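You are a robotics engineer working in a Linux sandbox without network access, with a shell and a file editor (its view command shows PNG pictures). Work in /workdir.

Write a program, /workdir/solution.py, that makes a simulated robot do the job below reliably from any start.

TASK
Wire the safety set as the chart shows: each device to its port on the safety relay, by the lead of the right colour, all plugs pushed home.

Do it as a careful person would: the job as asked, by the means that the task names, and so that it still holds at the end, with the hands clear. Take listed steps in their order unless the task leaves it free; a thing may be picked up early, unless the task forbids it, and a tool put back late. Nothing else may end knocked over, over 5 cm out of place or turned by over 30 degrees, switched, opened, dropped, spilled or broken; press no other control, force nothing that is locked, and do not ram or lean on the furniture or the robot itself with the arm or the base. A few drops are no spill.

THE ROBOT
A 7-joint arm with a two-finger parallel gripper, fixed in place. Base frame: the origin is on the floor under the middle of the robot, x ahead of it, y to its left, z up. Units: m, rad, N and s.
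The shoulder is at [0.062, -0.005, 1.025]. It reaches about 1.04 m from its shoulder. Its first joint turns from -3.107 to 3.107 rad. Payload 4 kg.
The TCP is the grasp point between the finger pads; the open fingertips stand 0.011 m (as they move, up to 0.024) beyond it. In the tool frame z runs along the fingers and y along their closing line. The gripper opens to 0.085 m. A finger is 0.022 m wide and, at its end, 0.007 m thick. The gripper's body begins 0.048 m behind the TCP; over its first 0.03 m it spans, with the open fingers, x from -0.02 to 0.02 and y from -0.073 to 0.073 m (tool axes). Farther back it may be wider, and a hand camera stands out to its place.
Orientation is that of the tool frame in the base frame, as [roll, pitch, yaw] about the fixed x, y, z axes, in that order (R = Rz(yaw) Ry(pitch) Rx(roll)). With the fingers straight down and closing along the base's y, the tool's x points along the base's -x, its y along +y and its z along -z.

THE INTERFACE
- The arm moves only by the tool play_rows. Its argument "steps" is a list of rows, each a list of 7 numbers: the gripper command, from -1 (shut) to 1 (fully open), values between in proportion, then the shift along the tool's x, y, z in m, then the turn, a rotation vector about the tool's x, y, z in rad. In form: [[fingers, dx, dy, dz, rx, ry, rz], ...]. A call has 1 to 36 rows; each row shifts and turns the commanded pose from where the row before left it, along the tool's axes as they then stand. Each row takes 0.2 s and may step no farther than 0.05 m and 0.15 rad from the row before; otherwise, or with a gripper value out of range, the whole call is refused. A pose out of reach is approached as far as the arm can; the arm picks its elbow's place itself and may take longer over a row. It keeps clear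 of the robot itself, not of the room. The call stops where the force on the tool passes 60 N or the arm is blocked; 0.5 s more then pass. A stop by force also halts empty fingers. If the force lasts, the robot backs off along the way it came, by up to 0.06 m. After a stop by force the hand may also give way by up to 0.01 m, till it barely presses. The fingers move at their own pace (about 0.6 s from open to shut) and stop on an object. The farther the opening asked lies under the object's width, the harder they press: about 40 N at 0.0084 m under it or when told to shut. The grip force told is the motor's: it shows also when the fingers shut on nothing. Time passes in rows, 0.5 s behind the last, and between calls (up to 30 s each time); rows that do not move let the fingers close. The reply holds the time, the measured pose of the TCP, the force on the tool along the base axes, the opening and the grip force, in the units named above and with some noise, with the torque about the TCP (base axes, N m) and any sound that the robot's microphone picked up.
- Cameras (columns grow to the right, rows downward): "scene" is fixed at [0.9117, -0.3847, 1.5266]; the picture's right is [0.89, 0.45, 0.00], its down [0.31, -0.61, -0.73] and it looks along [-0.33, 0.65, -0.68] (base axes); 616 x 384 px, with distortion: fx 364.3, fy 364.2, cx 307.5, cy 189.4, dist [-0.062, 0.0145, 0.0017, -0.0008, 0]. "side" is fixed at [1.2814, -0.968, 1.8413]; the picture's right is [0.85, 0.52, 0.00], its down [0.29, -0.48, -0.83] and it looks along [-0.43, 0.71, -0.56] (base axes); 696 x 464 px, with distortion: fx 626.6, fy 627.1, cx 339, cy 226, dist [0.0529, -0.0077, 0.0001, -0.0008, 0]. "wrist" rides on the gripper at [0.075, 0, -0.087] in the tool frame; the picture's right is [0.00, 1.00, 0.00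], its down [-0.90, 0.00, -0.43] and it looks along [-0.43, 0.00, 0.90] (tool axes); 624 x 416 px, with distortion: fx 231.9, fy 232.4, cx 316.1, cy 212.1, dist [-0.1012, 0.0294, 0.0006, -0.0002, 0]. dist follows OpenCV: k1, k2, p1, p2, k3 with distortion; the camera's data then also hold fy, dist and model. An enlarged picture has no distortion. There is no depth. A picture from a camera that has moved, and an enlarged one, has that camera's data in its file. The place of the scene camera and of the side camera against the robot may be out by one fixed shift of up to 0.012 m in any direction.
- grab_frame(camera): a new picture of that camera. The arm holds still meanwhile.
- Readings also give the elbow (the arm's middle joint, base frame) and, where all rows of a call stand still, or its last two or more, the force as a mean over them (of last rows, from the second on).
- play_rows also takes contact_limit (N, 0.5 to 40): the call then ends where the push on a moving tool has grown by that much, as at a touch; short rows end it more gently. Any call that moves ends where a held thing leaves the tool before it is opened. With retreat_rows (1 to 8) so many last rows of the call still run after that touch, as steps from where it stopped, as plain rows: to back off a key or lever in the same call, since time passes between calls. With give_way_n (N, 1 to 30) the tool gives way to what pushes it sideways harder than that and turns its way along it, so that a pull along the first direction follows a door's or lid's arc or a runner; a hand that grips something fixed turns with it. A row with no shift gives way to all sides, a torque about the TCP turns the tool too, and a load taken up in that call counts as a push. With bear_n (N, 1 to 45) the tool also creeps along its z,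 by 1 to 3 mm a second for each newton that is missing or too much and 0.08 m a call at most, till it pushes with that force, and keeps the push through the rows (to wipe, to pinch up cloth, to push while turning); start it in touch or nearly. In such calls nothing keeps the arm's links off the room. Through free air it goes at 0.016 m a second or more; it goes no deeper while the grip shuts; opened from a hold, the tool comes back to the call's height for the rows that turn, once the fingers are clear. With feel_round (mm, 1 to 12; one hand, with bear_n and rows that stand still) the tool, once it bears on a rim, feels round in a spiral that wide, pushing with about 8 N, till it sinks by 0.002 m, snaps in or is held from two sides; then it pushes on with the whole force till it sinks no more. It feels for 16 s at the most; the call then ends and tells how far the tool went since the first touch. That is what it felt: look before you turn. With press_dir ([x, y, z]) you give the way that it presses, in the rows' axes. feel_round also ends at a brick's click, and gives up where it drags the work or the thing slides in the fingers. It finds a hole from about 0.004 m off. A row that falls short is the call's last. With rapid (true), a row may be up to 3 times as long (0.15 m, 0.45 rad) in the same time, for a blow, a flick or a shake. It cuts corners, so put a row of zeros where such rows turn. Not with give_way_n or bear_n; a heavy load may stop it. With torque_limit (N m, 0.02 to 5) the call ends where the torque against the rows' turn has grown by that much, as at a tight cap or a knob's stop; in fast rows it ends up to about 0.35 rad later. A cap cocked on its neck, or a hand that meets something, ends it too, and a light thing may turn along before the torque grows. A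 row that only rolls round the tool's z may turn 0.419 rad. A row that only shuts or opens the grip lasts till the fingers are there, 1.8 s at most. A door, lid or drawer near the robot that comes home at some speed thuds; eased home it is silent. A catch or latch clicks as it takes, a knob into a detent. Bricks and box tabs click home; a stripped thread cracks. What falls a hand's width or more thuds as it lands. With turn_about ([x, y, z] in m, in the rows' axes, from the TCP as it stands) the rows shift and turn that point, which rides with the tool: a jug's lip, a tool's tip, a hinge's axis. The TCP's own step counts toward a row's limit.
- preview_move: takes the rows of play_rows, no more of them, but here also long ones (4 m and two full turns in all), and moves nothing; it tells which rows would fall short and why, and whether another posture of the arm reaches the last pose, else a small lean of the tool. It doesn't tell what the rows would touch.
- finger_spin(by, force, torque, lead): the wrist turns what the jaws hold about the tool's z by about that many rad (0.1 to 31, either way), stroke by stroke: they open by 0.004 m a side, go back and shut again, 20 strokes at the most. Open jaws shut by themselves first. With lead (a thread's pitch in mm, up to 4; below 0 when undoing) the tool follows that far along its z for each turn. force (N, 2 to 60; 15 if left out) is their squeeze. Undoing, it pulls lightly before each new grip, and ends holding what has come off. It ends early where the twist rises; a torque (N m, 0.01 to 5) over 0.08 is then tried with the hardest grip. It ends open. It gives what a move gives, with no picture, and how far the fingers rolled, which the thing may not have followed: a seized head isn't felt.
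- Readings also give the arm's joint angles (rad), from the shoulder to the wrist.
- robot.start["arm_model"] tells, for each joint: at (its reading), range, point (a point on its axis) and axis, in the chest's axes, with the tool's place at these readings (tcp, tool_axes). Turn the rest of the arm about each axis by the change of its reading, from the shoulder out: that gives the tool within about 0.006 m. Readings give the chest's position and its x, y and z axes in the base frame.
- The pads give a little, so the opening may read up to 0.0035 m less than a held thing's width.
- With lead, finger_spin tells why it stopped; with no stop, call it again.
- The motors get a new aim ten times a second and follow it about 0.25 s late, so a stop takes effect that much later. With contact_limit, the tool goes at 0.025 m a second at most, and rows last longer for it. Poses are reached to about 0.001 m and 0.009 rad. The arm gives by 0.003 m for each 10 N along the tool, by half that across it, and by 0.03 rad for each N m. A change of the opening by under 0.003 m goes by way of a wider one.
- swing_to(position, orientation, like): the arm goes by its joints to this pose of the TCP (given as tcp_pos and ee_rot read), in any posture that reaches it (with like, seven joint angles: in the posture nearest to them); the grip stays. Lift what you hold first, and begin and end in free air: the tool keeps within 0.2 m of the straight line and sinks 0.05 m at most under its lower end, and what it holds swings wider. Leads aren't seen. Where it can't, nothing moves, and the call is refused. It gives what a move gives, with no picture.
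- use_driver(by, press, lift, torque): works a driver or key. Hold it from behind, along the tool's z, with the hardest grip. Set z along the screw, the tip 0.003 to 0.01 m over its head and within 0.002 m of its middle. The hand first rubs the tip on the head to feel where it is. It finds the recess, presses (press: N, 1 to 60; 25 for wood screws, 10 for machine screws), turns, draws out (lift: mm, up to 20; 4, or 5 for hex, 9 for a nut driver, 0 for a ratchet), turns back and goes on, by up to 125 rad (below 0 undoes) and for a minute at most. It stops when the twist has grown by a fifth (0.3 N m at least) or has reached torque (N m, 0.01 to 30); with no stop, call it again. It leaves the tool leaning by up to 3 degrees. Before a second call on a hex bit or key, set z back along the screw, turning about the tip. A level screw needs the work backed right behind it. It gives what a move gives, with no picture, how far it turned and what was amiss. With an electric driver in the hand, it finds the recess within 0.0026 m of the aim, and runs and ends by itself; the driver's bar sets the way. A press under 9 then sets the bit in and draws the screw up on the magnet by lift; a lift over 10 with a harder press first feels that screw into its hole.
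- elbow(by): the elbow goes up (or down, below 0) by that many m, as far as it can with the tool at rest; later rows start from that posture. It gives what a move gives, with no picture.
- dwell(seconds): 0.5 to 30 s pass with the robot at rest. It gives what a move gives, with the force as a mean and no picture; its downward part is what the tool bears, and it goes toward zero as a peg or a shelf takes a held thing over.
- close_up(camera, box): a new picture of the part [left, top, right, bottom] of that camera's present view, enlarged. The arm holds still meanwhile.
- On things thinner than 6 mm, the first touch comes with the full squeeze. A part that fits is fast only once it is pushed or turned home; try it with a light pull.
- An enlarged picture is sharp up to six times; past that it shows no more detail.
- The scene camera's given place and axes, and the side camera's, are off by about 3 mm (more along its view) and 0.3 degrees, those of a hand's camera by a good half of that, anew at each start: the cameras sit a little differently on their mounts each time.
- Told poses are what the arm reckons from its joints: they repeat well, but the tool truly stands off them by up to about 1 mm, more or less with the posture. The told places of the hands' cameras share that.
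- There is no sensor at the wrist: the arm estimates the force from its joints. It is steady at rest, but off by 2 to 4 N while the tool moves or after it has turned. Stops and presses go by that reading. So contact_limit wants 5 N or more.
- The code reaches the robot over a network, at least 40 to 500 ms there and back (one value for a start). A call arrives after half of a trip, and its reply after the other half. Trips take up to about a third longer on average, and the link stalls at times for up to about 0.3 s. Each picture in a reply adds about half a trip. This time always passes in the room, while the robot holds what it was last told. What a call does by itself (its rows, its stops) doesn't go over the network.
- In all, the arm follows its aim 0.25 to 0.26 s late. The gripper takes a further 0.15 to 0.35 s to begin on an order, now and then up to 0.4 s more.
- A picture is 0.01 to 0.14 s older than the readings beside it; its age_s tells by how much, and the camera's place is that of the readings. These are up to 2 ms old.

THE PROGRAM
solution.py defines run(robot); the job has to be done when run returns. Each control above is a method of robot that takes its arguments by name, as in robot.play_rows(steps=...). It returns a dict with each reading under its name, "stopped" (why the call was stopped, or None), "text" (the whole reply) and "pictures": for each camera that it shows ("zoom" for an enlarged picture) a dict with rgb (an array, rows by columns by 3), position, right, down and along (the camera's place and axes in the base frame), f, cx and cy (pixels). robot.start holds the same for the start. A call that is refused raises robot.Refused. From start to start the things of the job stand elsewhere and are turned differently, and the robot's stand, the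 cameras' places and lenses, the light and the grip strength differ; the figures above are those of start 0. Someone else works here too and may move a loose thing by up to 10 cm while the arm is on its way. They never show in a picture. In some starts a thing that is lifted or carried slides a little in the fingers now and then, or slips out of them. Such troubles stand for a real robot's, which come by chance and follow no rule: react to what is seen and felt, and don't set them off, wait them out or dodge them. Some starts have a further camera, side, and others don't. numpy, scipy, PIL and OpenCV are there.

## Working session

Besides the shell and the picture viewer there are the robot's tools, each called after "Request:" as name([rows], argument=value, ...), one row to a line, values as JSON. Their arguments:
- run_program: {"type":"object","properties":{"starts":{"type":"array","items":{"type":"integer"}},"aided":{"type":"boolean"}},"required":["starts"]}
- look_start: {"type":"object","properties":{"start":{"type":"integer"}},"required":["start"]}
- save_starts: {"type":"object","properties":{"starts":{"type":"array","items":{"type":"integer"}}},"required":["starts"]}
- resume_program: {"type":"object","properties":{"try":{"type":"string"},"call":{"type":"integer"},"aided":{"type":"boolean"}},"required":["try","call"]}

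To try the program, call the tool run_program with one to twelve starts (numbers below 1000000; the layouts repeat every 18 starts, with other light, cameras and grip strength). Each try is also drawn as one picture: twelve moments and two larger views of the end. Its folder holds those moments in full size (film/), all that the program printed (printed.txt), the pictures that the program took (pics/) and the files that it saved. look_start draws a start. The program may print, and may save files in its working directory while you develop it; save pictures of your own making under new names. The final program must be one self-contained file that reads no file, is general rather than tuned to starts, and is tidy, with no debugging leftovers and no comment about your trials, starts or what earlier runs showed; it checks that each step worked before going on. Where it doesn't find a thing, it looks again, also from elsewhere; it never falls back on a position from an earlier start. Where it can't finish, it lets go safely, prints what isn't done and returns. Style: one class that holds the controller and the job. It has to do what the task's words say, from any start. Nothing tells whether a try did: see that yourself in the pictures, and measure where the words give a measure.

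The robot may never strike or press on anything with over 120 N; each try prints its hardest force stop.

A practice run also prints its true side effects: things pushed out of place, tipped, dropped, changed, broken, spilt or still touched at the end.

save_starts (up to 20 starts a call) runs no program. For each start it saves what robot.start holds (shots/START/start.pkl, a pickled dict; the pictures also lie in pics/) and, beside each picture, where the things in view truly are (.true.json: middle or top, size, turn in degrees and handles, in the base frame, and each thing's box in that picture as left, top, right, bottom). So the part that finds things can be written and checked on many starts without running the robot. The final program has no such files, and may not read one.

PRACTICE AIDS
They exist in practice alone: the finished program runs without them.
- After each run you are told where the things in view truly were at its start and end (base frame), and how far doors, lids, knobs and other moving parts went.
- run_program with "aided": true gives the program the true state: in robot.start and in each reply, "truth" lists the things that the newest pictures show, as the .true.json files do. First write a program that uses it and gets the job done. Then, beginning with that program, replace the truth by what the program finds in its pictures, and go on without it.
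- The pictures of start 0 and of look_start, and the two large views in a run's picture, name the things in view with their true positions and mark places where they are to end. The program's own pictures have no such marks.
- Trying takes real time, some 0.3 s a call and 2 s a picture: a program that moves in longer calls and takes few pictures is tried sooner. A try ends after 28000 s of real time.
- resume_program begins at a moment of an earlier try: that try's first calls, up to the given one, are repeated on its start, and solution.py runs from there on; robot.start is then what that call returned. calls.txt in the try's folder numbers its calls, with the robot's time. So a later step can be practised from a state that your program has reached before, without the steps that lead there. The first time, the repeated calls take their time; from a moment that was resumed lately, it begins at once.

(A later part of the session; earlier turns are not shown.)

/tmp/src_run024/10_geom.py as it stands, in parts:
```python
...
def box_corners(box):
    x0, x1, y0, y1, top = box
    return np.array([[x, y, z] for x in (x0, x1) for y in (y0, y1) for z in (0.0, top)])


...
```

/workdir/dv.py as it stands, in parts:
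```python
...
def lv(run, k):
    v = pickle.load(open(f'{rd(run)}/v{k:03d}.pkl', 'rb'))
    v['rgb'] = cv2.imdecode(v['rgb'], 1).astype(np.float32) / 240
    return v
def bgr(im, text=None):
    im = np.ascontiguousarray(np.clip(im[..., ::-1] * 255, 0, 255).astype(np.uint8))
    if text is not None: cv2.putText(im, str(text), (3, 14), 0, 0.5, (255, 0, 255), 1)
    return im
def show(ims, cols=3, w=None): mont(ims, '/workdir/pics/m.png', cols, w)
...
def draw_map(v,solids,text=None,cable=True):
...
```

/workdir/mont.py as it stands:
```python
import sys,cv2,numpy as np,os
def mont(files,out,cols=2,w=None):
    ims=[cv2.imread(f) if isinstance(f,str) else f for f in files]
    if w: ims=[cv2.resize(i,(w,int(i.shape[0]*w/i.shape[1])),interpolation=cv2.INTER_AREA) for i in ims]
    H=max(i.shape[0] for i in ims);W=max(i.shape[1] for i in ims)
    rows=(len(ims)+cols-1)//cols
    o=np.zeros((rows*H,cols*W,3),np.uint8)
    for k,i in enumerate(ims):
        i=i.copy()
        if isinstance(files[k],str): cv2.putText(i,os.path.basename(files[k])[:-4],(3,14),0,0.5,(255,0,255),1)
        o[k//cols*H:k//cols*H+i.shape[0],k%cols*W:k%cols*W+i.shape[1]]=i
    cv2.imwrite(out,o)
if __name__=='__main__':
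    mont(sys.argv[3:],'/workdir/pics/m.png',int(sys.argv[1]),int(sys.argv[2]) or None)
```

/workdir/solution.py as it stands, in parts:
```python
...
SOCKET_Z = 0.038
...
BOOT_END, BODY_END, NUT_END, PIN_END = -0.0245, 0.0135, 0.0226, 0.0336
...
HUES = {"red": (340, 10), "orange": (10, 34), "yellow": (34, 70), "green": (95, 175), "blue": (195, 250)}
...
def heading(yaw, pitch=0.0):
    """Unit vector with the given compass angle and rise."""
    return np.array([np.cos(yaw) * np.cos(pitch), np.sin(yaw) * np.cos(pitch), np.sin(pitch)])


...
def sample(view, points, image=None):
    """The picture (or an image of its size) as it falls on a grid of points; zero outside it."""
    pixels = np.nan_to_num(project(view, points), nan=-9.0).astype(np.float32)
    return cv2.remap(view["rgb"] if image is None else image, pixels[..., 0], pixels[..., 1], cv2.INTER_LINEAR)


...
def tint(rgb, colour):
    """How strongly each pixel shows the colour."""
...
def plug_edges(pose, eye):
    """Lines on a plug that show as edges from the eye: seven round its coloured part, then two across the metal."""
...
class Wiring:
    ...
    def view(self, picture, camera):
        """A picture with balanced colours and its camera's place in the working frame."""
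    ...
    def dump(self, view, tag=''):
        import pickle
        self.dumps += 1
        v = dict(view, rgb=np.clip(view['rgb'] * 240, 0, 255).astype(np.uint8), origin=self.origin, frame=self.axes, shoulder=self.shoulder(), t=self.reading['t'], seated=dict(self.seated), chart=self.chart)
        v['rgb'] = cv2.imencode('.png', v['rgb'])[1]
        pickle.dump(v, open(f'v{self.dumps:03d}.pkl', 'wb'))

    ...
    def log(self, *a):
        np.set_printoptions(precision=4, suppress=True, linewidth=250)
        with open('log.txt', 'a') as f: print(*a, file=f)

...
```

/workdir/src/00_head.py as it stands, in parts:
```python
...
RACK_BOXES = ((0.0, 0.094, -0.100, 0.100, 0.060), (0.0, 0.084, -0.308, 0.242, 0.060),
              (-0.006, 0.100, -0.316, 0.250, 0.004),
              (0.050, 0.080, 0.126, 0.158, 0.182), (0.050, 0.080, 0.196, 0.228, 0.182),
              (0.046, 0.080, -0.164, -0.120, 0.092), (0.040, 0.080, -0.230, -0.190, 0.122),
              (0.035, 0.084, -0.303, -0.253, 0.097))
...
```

View /workdir/pics/m.png

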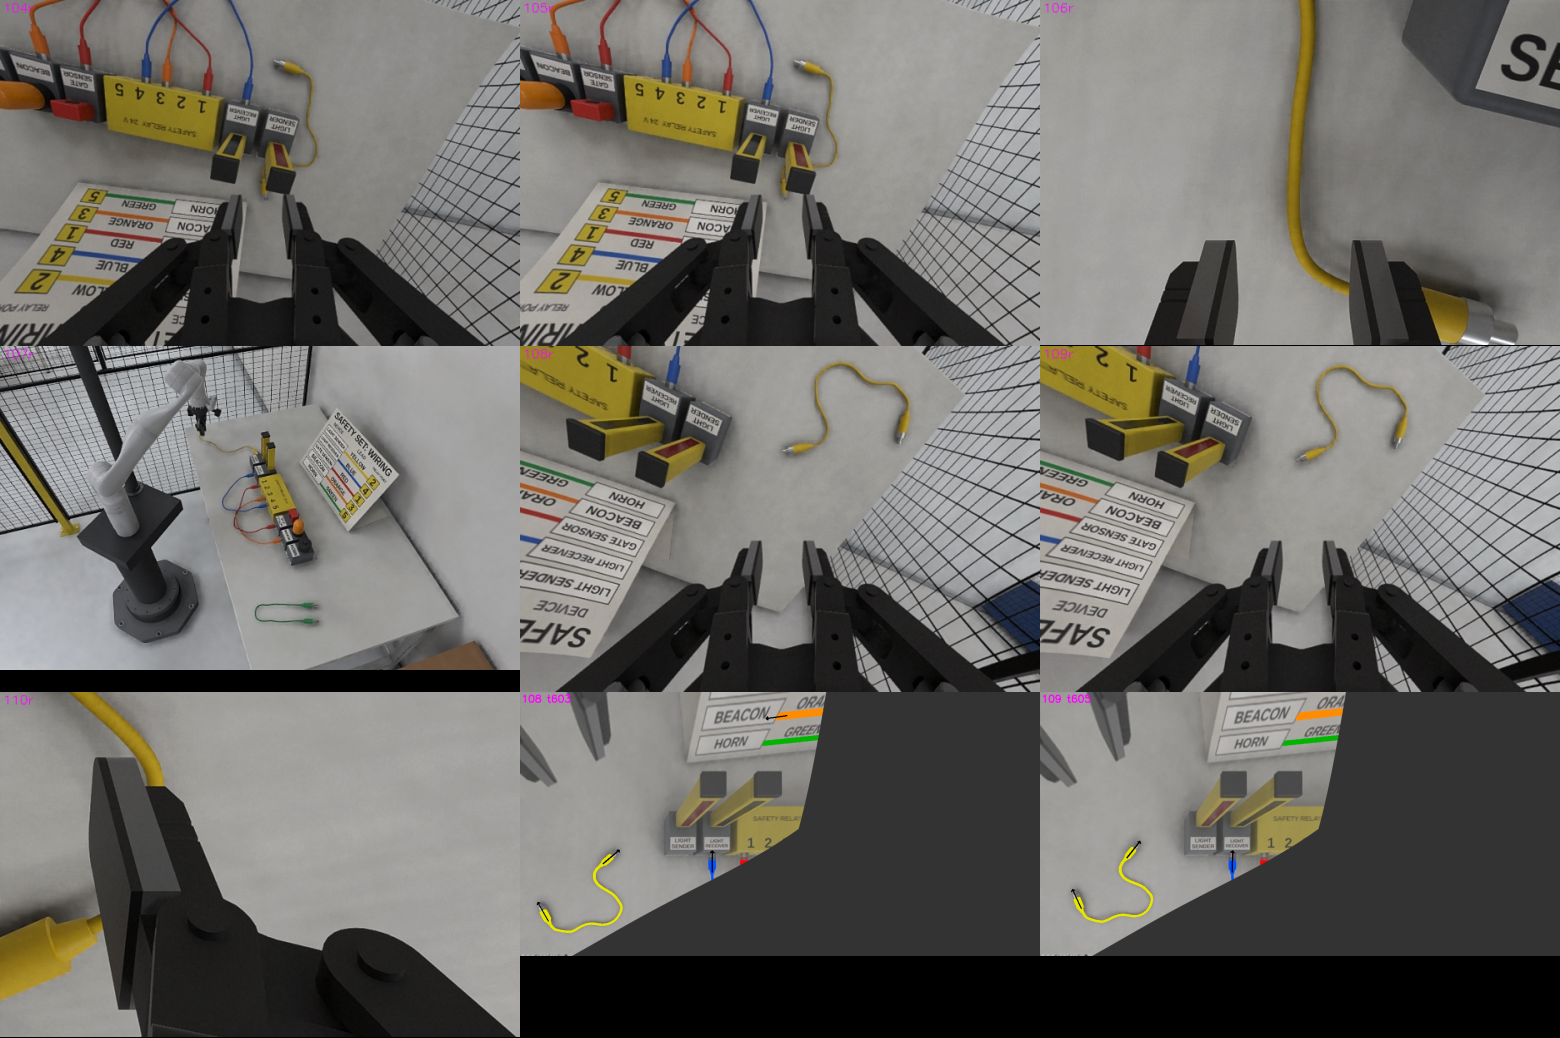

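```bash
cd /workdir; grep -n "^watch\|^pick\|^park" runs/025_start33/log.txt | sed -n 14,30p | cut -c1-150; grep -n "^watch\|^pick\|^park" runs/025_start26/log.txt | sed -n 5,16p | cut -c1-150;  grep -n "^watch\|^pick\|^park" runs/025_start18/log.txt | sed -n 5,16p | cut -c1-150
```

```text
129:watch 53 249.5 [0.03 0.46] ['blue'] 
131:watch 55 255.7 [ 0.13 -0.29] ['yellow', 'green'] 
134:watch 57 260.1 [-0.08 -0.03] ['red', 'orange'] 
136:pick 260.1 red [-0.0336 -0.0845  0.0078 -0.2516] 0.028 0.2 0.0 0.0 -1.0 0.0
157:watch 63 290.1 [ 0.13 -0.29] ['yellow', 'green'] 
159:watch 65 296.7 [0.03 0.46] ['blue'] 
162:watch 67 299.7 [0.03 0.46] ['blue'] 
164:pick 299.7 blue [ 0.0712  0.3931  0.0078 -0.6016] 0.028 0.0 0.0 0.0 1.0 0.0
188:watch 73 346.1 [ 0.13 -0.29] ['yellow', 'green'] 
191:watch 75 350.6 [-0.08  0.07] ['blue'] 
216:watch 80 397.6 [ 0.13 -0.29] ['yellow', 'green'] 
219:watch 82 403.3 [-0.11  0.1 ] ['blue'] 
221:pick 403.3 blue [-0.1003  0.1131  0.0021  0.5466] 0.028 0.0 0.0 0.089 -1.0 0.0
253:watch 90 452.9 [ 0.13 -0.29] ['yellow', 'green'] 
256:watch 92 456.6 [ 0.13 -0.29] ['yellow', 'green'] 
258:pick 456.6 yellow [ 0.0959 -0.3687  0.0021  0.6285] 0.028 0.6 0.0 0.192 1.0 0.0
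267:park 474.6 yellow [-0.12  0.44] 1.57 0.92
43:pick 98.9 orange [-0.0831  0.1877  0.0078  1.5984] 0.028 0.0 0.0 0.0 0.109 0.0
70:watch 33 159.7 [0.14 0.22] ['red', 'blue'] 
72:watch 35 167.0 [ 0.09 -0.41] ['yellow', 'green'] 
75:watch 37 172.1 [-0.08 -0.1 ] ['orange'] 
77:pick 172.1 orange [-0.0896  0.1035  0.0078  1.1984] 0.028 0.0 0.0 0.0 -1.0 0.0
98:watch 43 212.2 [0.14 0.22] ['red', 'blue'] 
100:watch 45 219.4 [ 0.09 -0.41] ['yellow', 'green'] 
103:watch 47 226.8 [0.14 0.22] ['red', 'blue'] 
105:pick 226.8 red [0.0734 0.2733 0.0021 4.6727] 0.028 0.15 0.0 -0.192 1.0 0.0
112:park 245.9 red [-0.12  0.11] 4.71 0.57
124:watch 51 277.1 [0.12 0.43] ['blue'] 
126:watch 53 282.4 [-0.12  0.19] ['red'] 
43:watch 29 95.4 [-0.07  0.04] ['orange'] 
45:pick 95.4 orange [-0.0981  0.2389  0.0078  1.6884] 0.028 0.0 0.0 0.0 -0.049 0.0
72:watch 35 152.0 [0.14 0.24] ['red', 'blue'] 
74:watch 37 157.9 [-0.1  -0.29] ['yellow'] 
76:watch 39 161.7 [ 0.04 -0.5 ] ['green'] 
79:watch 41 166.4 [-0.08 -0.1 ] ['orange', 'yellow'] 
81:pick 166.4 orange [-0.0971  0.1163  0.0078  1.4584] 0.028 0.0 0.0 0.0 -0.642 0.0
103:watch 47 204.1 [0.14 0.24] ['red', 'blue'] 
105:watch 49 210.5 [-0.1  -0.29] ['yellow'] 
107:watch 51 214.1 [ 0.04 -0.49] ['green'] 
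110:watch 53 220.6 [0.14 0.24] ['red', 'blue'] 
112:pick 220.6 red [0.042  0.285  0.0021 4.6959] 0.028 0.15 0.0 -0.192 1.0 0.0
```

```bash
cd /workdir; cat > v2.py <<'EOF'
# v2.py cols width run:start:k[r] ...
import sys
from dv import *
ims = []
for a in sys.argv[3:]:
    r, s, k = a.split(':')
    v = lv((int(r), int(s)), int(k.rstrip('r')))
    ims.append(bgr(v['rgb'], a) if k.endswith('r') else draw_map(v, [box_corners(b) for b in RACK_BOXES], f"{a} t{v['t']:.0f}", False))
show(ims, int(sys.argv[1]), int(sys.argv[2]) or None)
EOF
python3 v2.py 3 520 25:33:92r 25:33:93r 25:33:98r 25:26:47r 25:26:53r 25:18:53r 25:26:233r 25:26:234r 25:19:165r
```

```text
(no output)
```

View /workdir/pics/m.png

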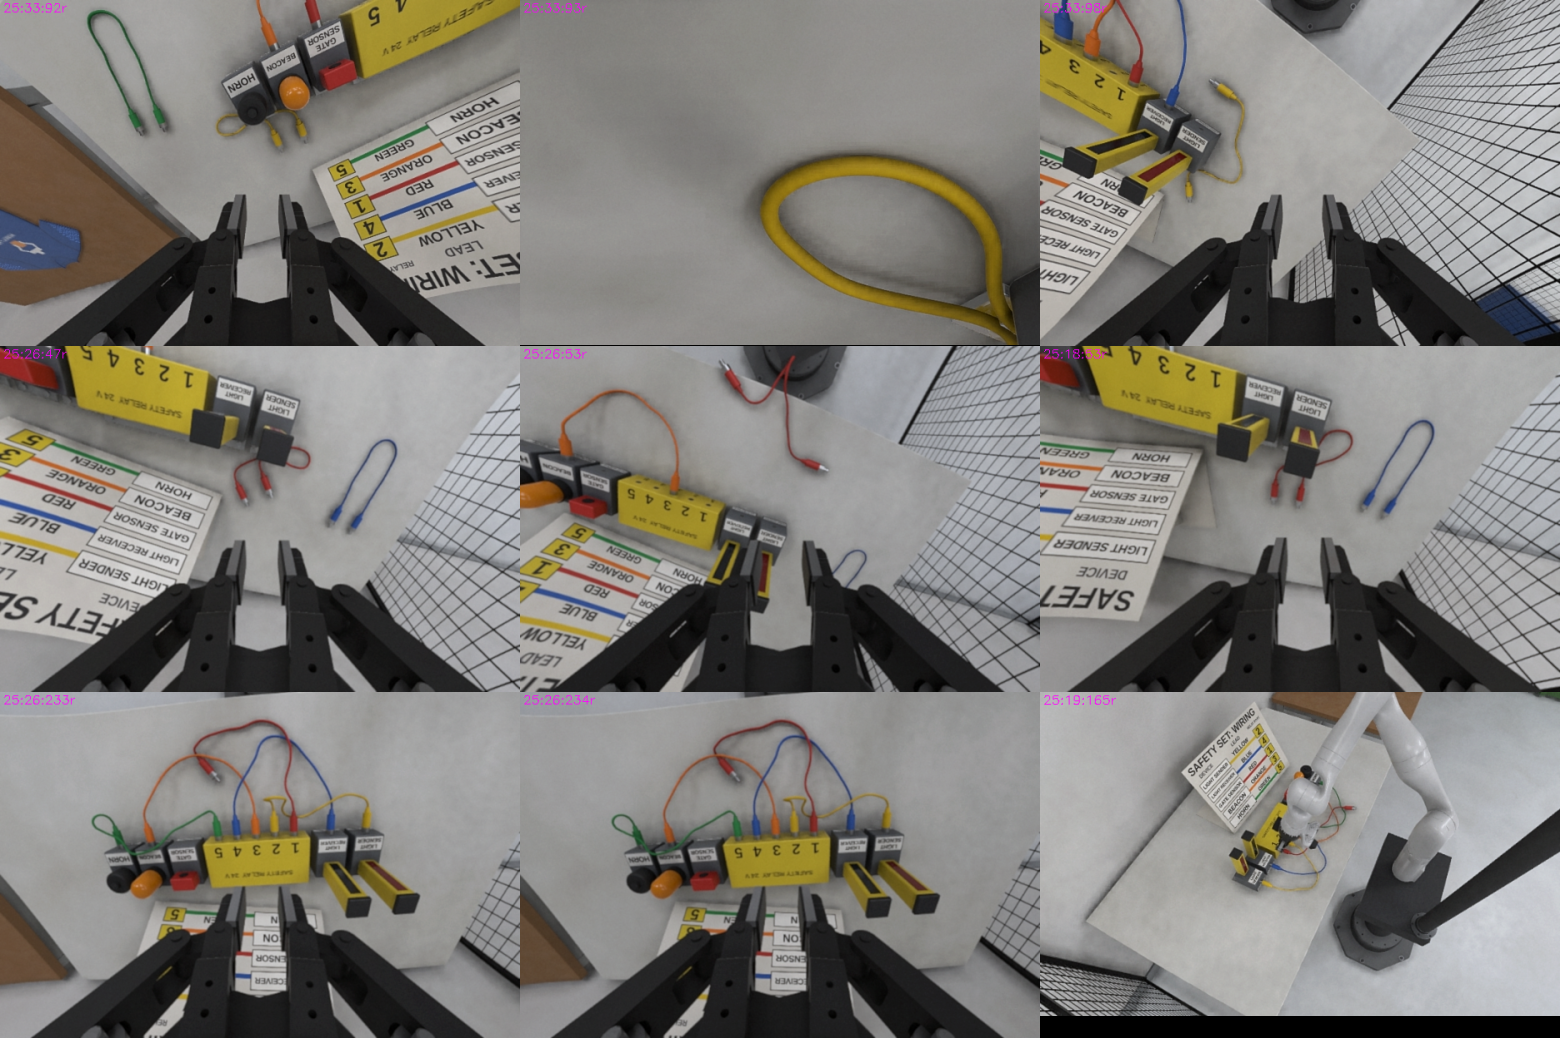

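```bash
cd /workdir; cat > t25.py <<'EOF'
# replays the inspections of earlier runs with plug_standout
import re, sys, glob
from dv import *
def plug_standout(view, colour, y):
    """How far the plug of that colour stands out of the socket at y, by the front edge of its body; None if it isn't there."""
    step, lag = 0.00025, 3
    outs = np.arange(-0.002, 0.030, step)
    edge = plug_edges(np.array([-NUT_END, y, SOCKET_Z, 0.0, 0.0]), view["eye"])[6]
    profiles = sample(view, edge[:, None] - outs[:, None] * heading(0.0), cv2.GaussianBlur(tint(view["rgb"], colour), (0, 0), 1.0))
    level = np.percentile(profiles[:, outs > 0.012], 60)
    rises = np.sort(profiles[:, 2 * lag:] - profiles[:, :-2 * lag], axis=0)[-4] / max(level, 1e-3)
    clear = np.flatnonzero((rises > 0.15) & (rises >= ndimage.maximum_filter1d(rises, 9)) & (outs[lag:-lag] < 0.011))
    return (outs[clear[0] + lag], rises[clear[0]], level) if len(clear) else (None, 0, level)
import solution
rows = []
for d in sorted(glob.glob('runs/02[2-5]_*')):
    r, s = map(int, re.findall(r'\d+', d))
    cache = {}
    for l in open(d + '/log.txt'):
        m = re.match(r'  inspect (\d+) (\w+) (\S+) \[\s*(\S+) .*\] (\S+)', l)
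        if m:
            k, c, y, out, fit = int(m[1]), m[2], float(m[3]), -float(m[4]), float(m[5])
            if k not in cache: cache = {k: lv((r, s), k)}
            o, rise, level = plug_standout(cache[k], c, y)
            rows.append((r, s, k, c, y, out, fit, None if o is None else round(o * 1000, 2), round(float(rise), 2), round(float(level), 2)))
import pickle; pickle.dump(rows, open('/tmp/insp.pkl', 'wb'))
good = [r for r in rows if abs(r[5]) < 1.5 and r[6] > 0.65]
print(len(rows), len(good))
for c in HUES:
    g = np.array([r[7:] for r in good if r[3] == c and r[7] is not None], float)
    print(c, np.percentile(g, [0, 2, 50, 98, 100], axis=0).T.round(2).tolist())
for r in rows:
    if r not in good or r[7] is None or r[7] > 1.0: print(r)
EOF
python3 t25.py
```

```text
667 642
red [[-1.25, -1.25, -0.5, 0.25, 0.75], [0.58, 0.6, 0.86, 0.99, 1.04], [0.27, 0.29, 0.36, 0.41, 0.43]]
orange [[-1.25, -1.16, -0.5, 0.0, 0.0], [0.56, 0.58, 0.87, 0.95, 0.96], [0.39, 0.42, 0.5, 0.59, 0.6]]
yellow [[-1.25, -1.0, -0.5, 0.5, 0.75], [0.31, 0.32, 0.57, 0.9, 0.95], [0.39, 0.41, 0.5, 0.59, 0.61]]
green [[-1.25, -1.0, -0.5, 0.0, 1.0], [0.6, 0.63, 0.84, 0.95, 0.99], [0.16, 0.18, 0.23, 0.27, 0.27]]
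blue [[-1.25, -1.0, -0.5, 0.25, 1.75], [0.54, 0.59, 0.79, 0.9, 0.97], [0.24, 0.26, 0.32, 0.37, 0.39]]
(22, 24, 107, 'blue', -0.036, 5.2, 1.0, np.float64(5.0), 0.91, 0.27)
(22, 24, 108, 'blue', -0.036, 4.7, 0.97, np.float64(4.75), 0.71, 0.33)
(22, 24, 171, 'green', -0.072, 6.2, 0.9, np.float64(6.5), 0.84, 0.23)
(22, 24, 172, 'green', -0.072, 5.8, 0.98, np.float64(5.75), 0.69, 0.23)
(22, 32, 91, 'orange', 0.0, 3.6, 0.89, np.float64(3.25), 0.89, 0.43)
(22, 32, 92, 'orange', 0.0, 3.2, 0.97, np.float64(2.75), 0.69, 0.42)
(22, 34, 209, 'blue', 0.142, -0.6, 0.6, np.float64(-0.75), 0.6, 0.26)
(23, 39, 156, 'green', -0.278, -1.6, 0.97, np.float64(-1.0), 0.6, 0.23)
(23, 44, 169, 'red', 0.072, 2.9, 0.14, None, 0.0, 0.0)
(24, 45, 121, 'yellow', 0.212, 23.3, 0.51, None, 0.0, 0.0)
(24, 45, 122, 'yellow', 0.212, 8.5, 0.51, None, 0.0, 0.0)
(24, 47, 158, 'green', -0.278, 1.9, 0.89, np.float64(-0.75), 0.68, 0.2)
(25, 18, 158, 'yellow', 0.036, -1.5, 0.92, np.float64(-0.75), 0.32, 0.57)
(25, 19, 78, 'red', -0.142, 4.1, 0.14, None, 0.0, 0.0)
(25, 19, 180, 'green', -0.072, -0.5, 0.57, np.float64(0.0), 0.76, 0.21)
(25, 19, 191, 'blue', -0.036, 0.5, 0.92, np.float64(1.75), 0.54, 0.33)
(25, 21, 146, 'green', -0.278, 1.9, 0.87, np.float64(-0.5), 0.69, 0.22)
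(25, 26, 139, 'red', 0.072, 2.7, 0.9, np.float64(0.0), 0.78, 0.36)
(25, 26, 140, 'orange', -0.21, -0.9, 0.62, np.float64(-0.5), 0.62, 0.49)
(25, 26, 158, 'green', -0.072, 1.8, 0.98, np.float64(1.75), 0.64, 0.23)
(25, 26, 159, 'red', -0.142, -0.1, 0.6, np.float64(-0.5), 0.62, 0.34)
(25, 26, 159, 'green', -0.278, 2.6, 0.92, np.float64(1.75), 0.51, 0.21)
(25, 27, 64, 'red', -0.142, 2.0, 0.94, np.float64(2.5), 0.9, 0.31)
(25, 27, 125, 'red', -0.142, 2.4, 0.89, np.float64(2.5), 0.66, 0.32)
(25, 27, 129, 'blue', 0.142, 2.1, 0.87, np.float64(-0.75), 0.64, 0.27)
(25, 30, 125, 'red', -0.142, 2.2, 0.83, np.float64(-0.75), 0.62, 0.33)
```

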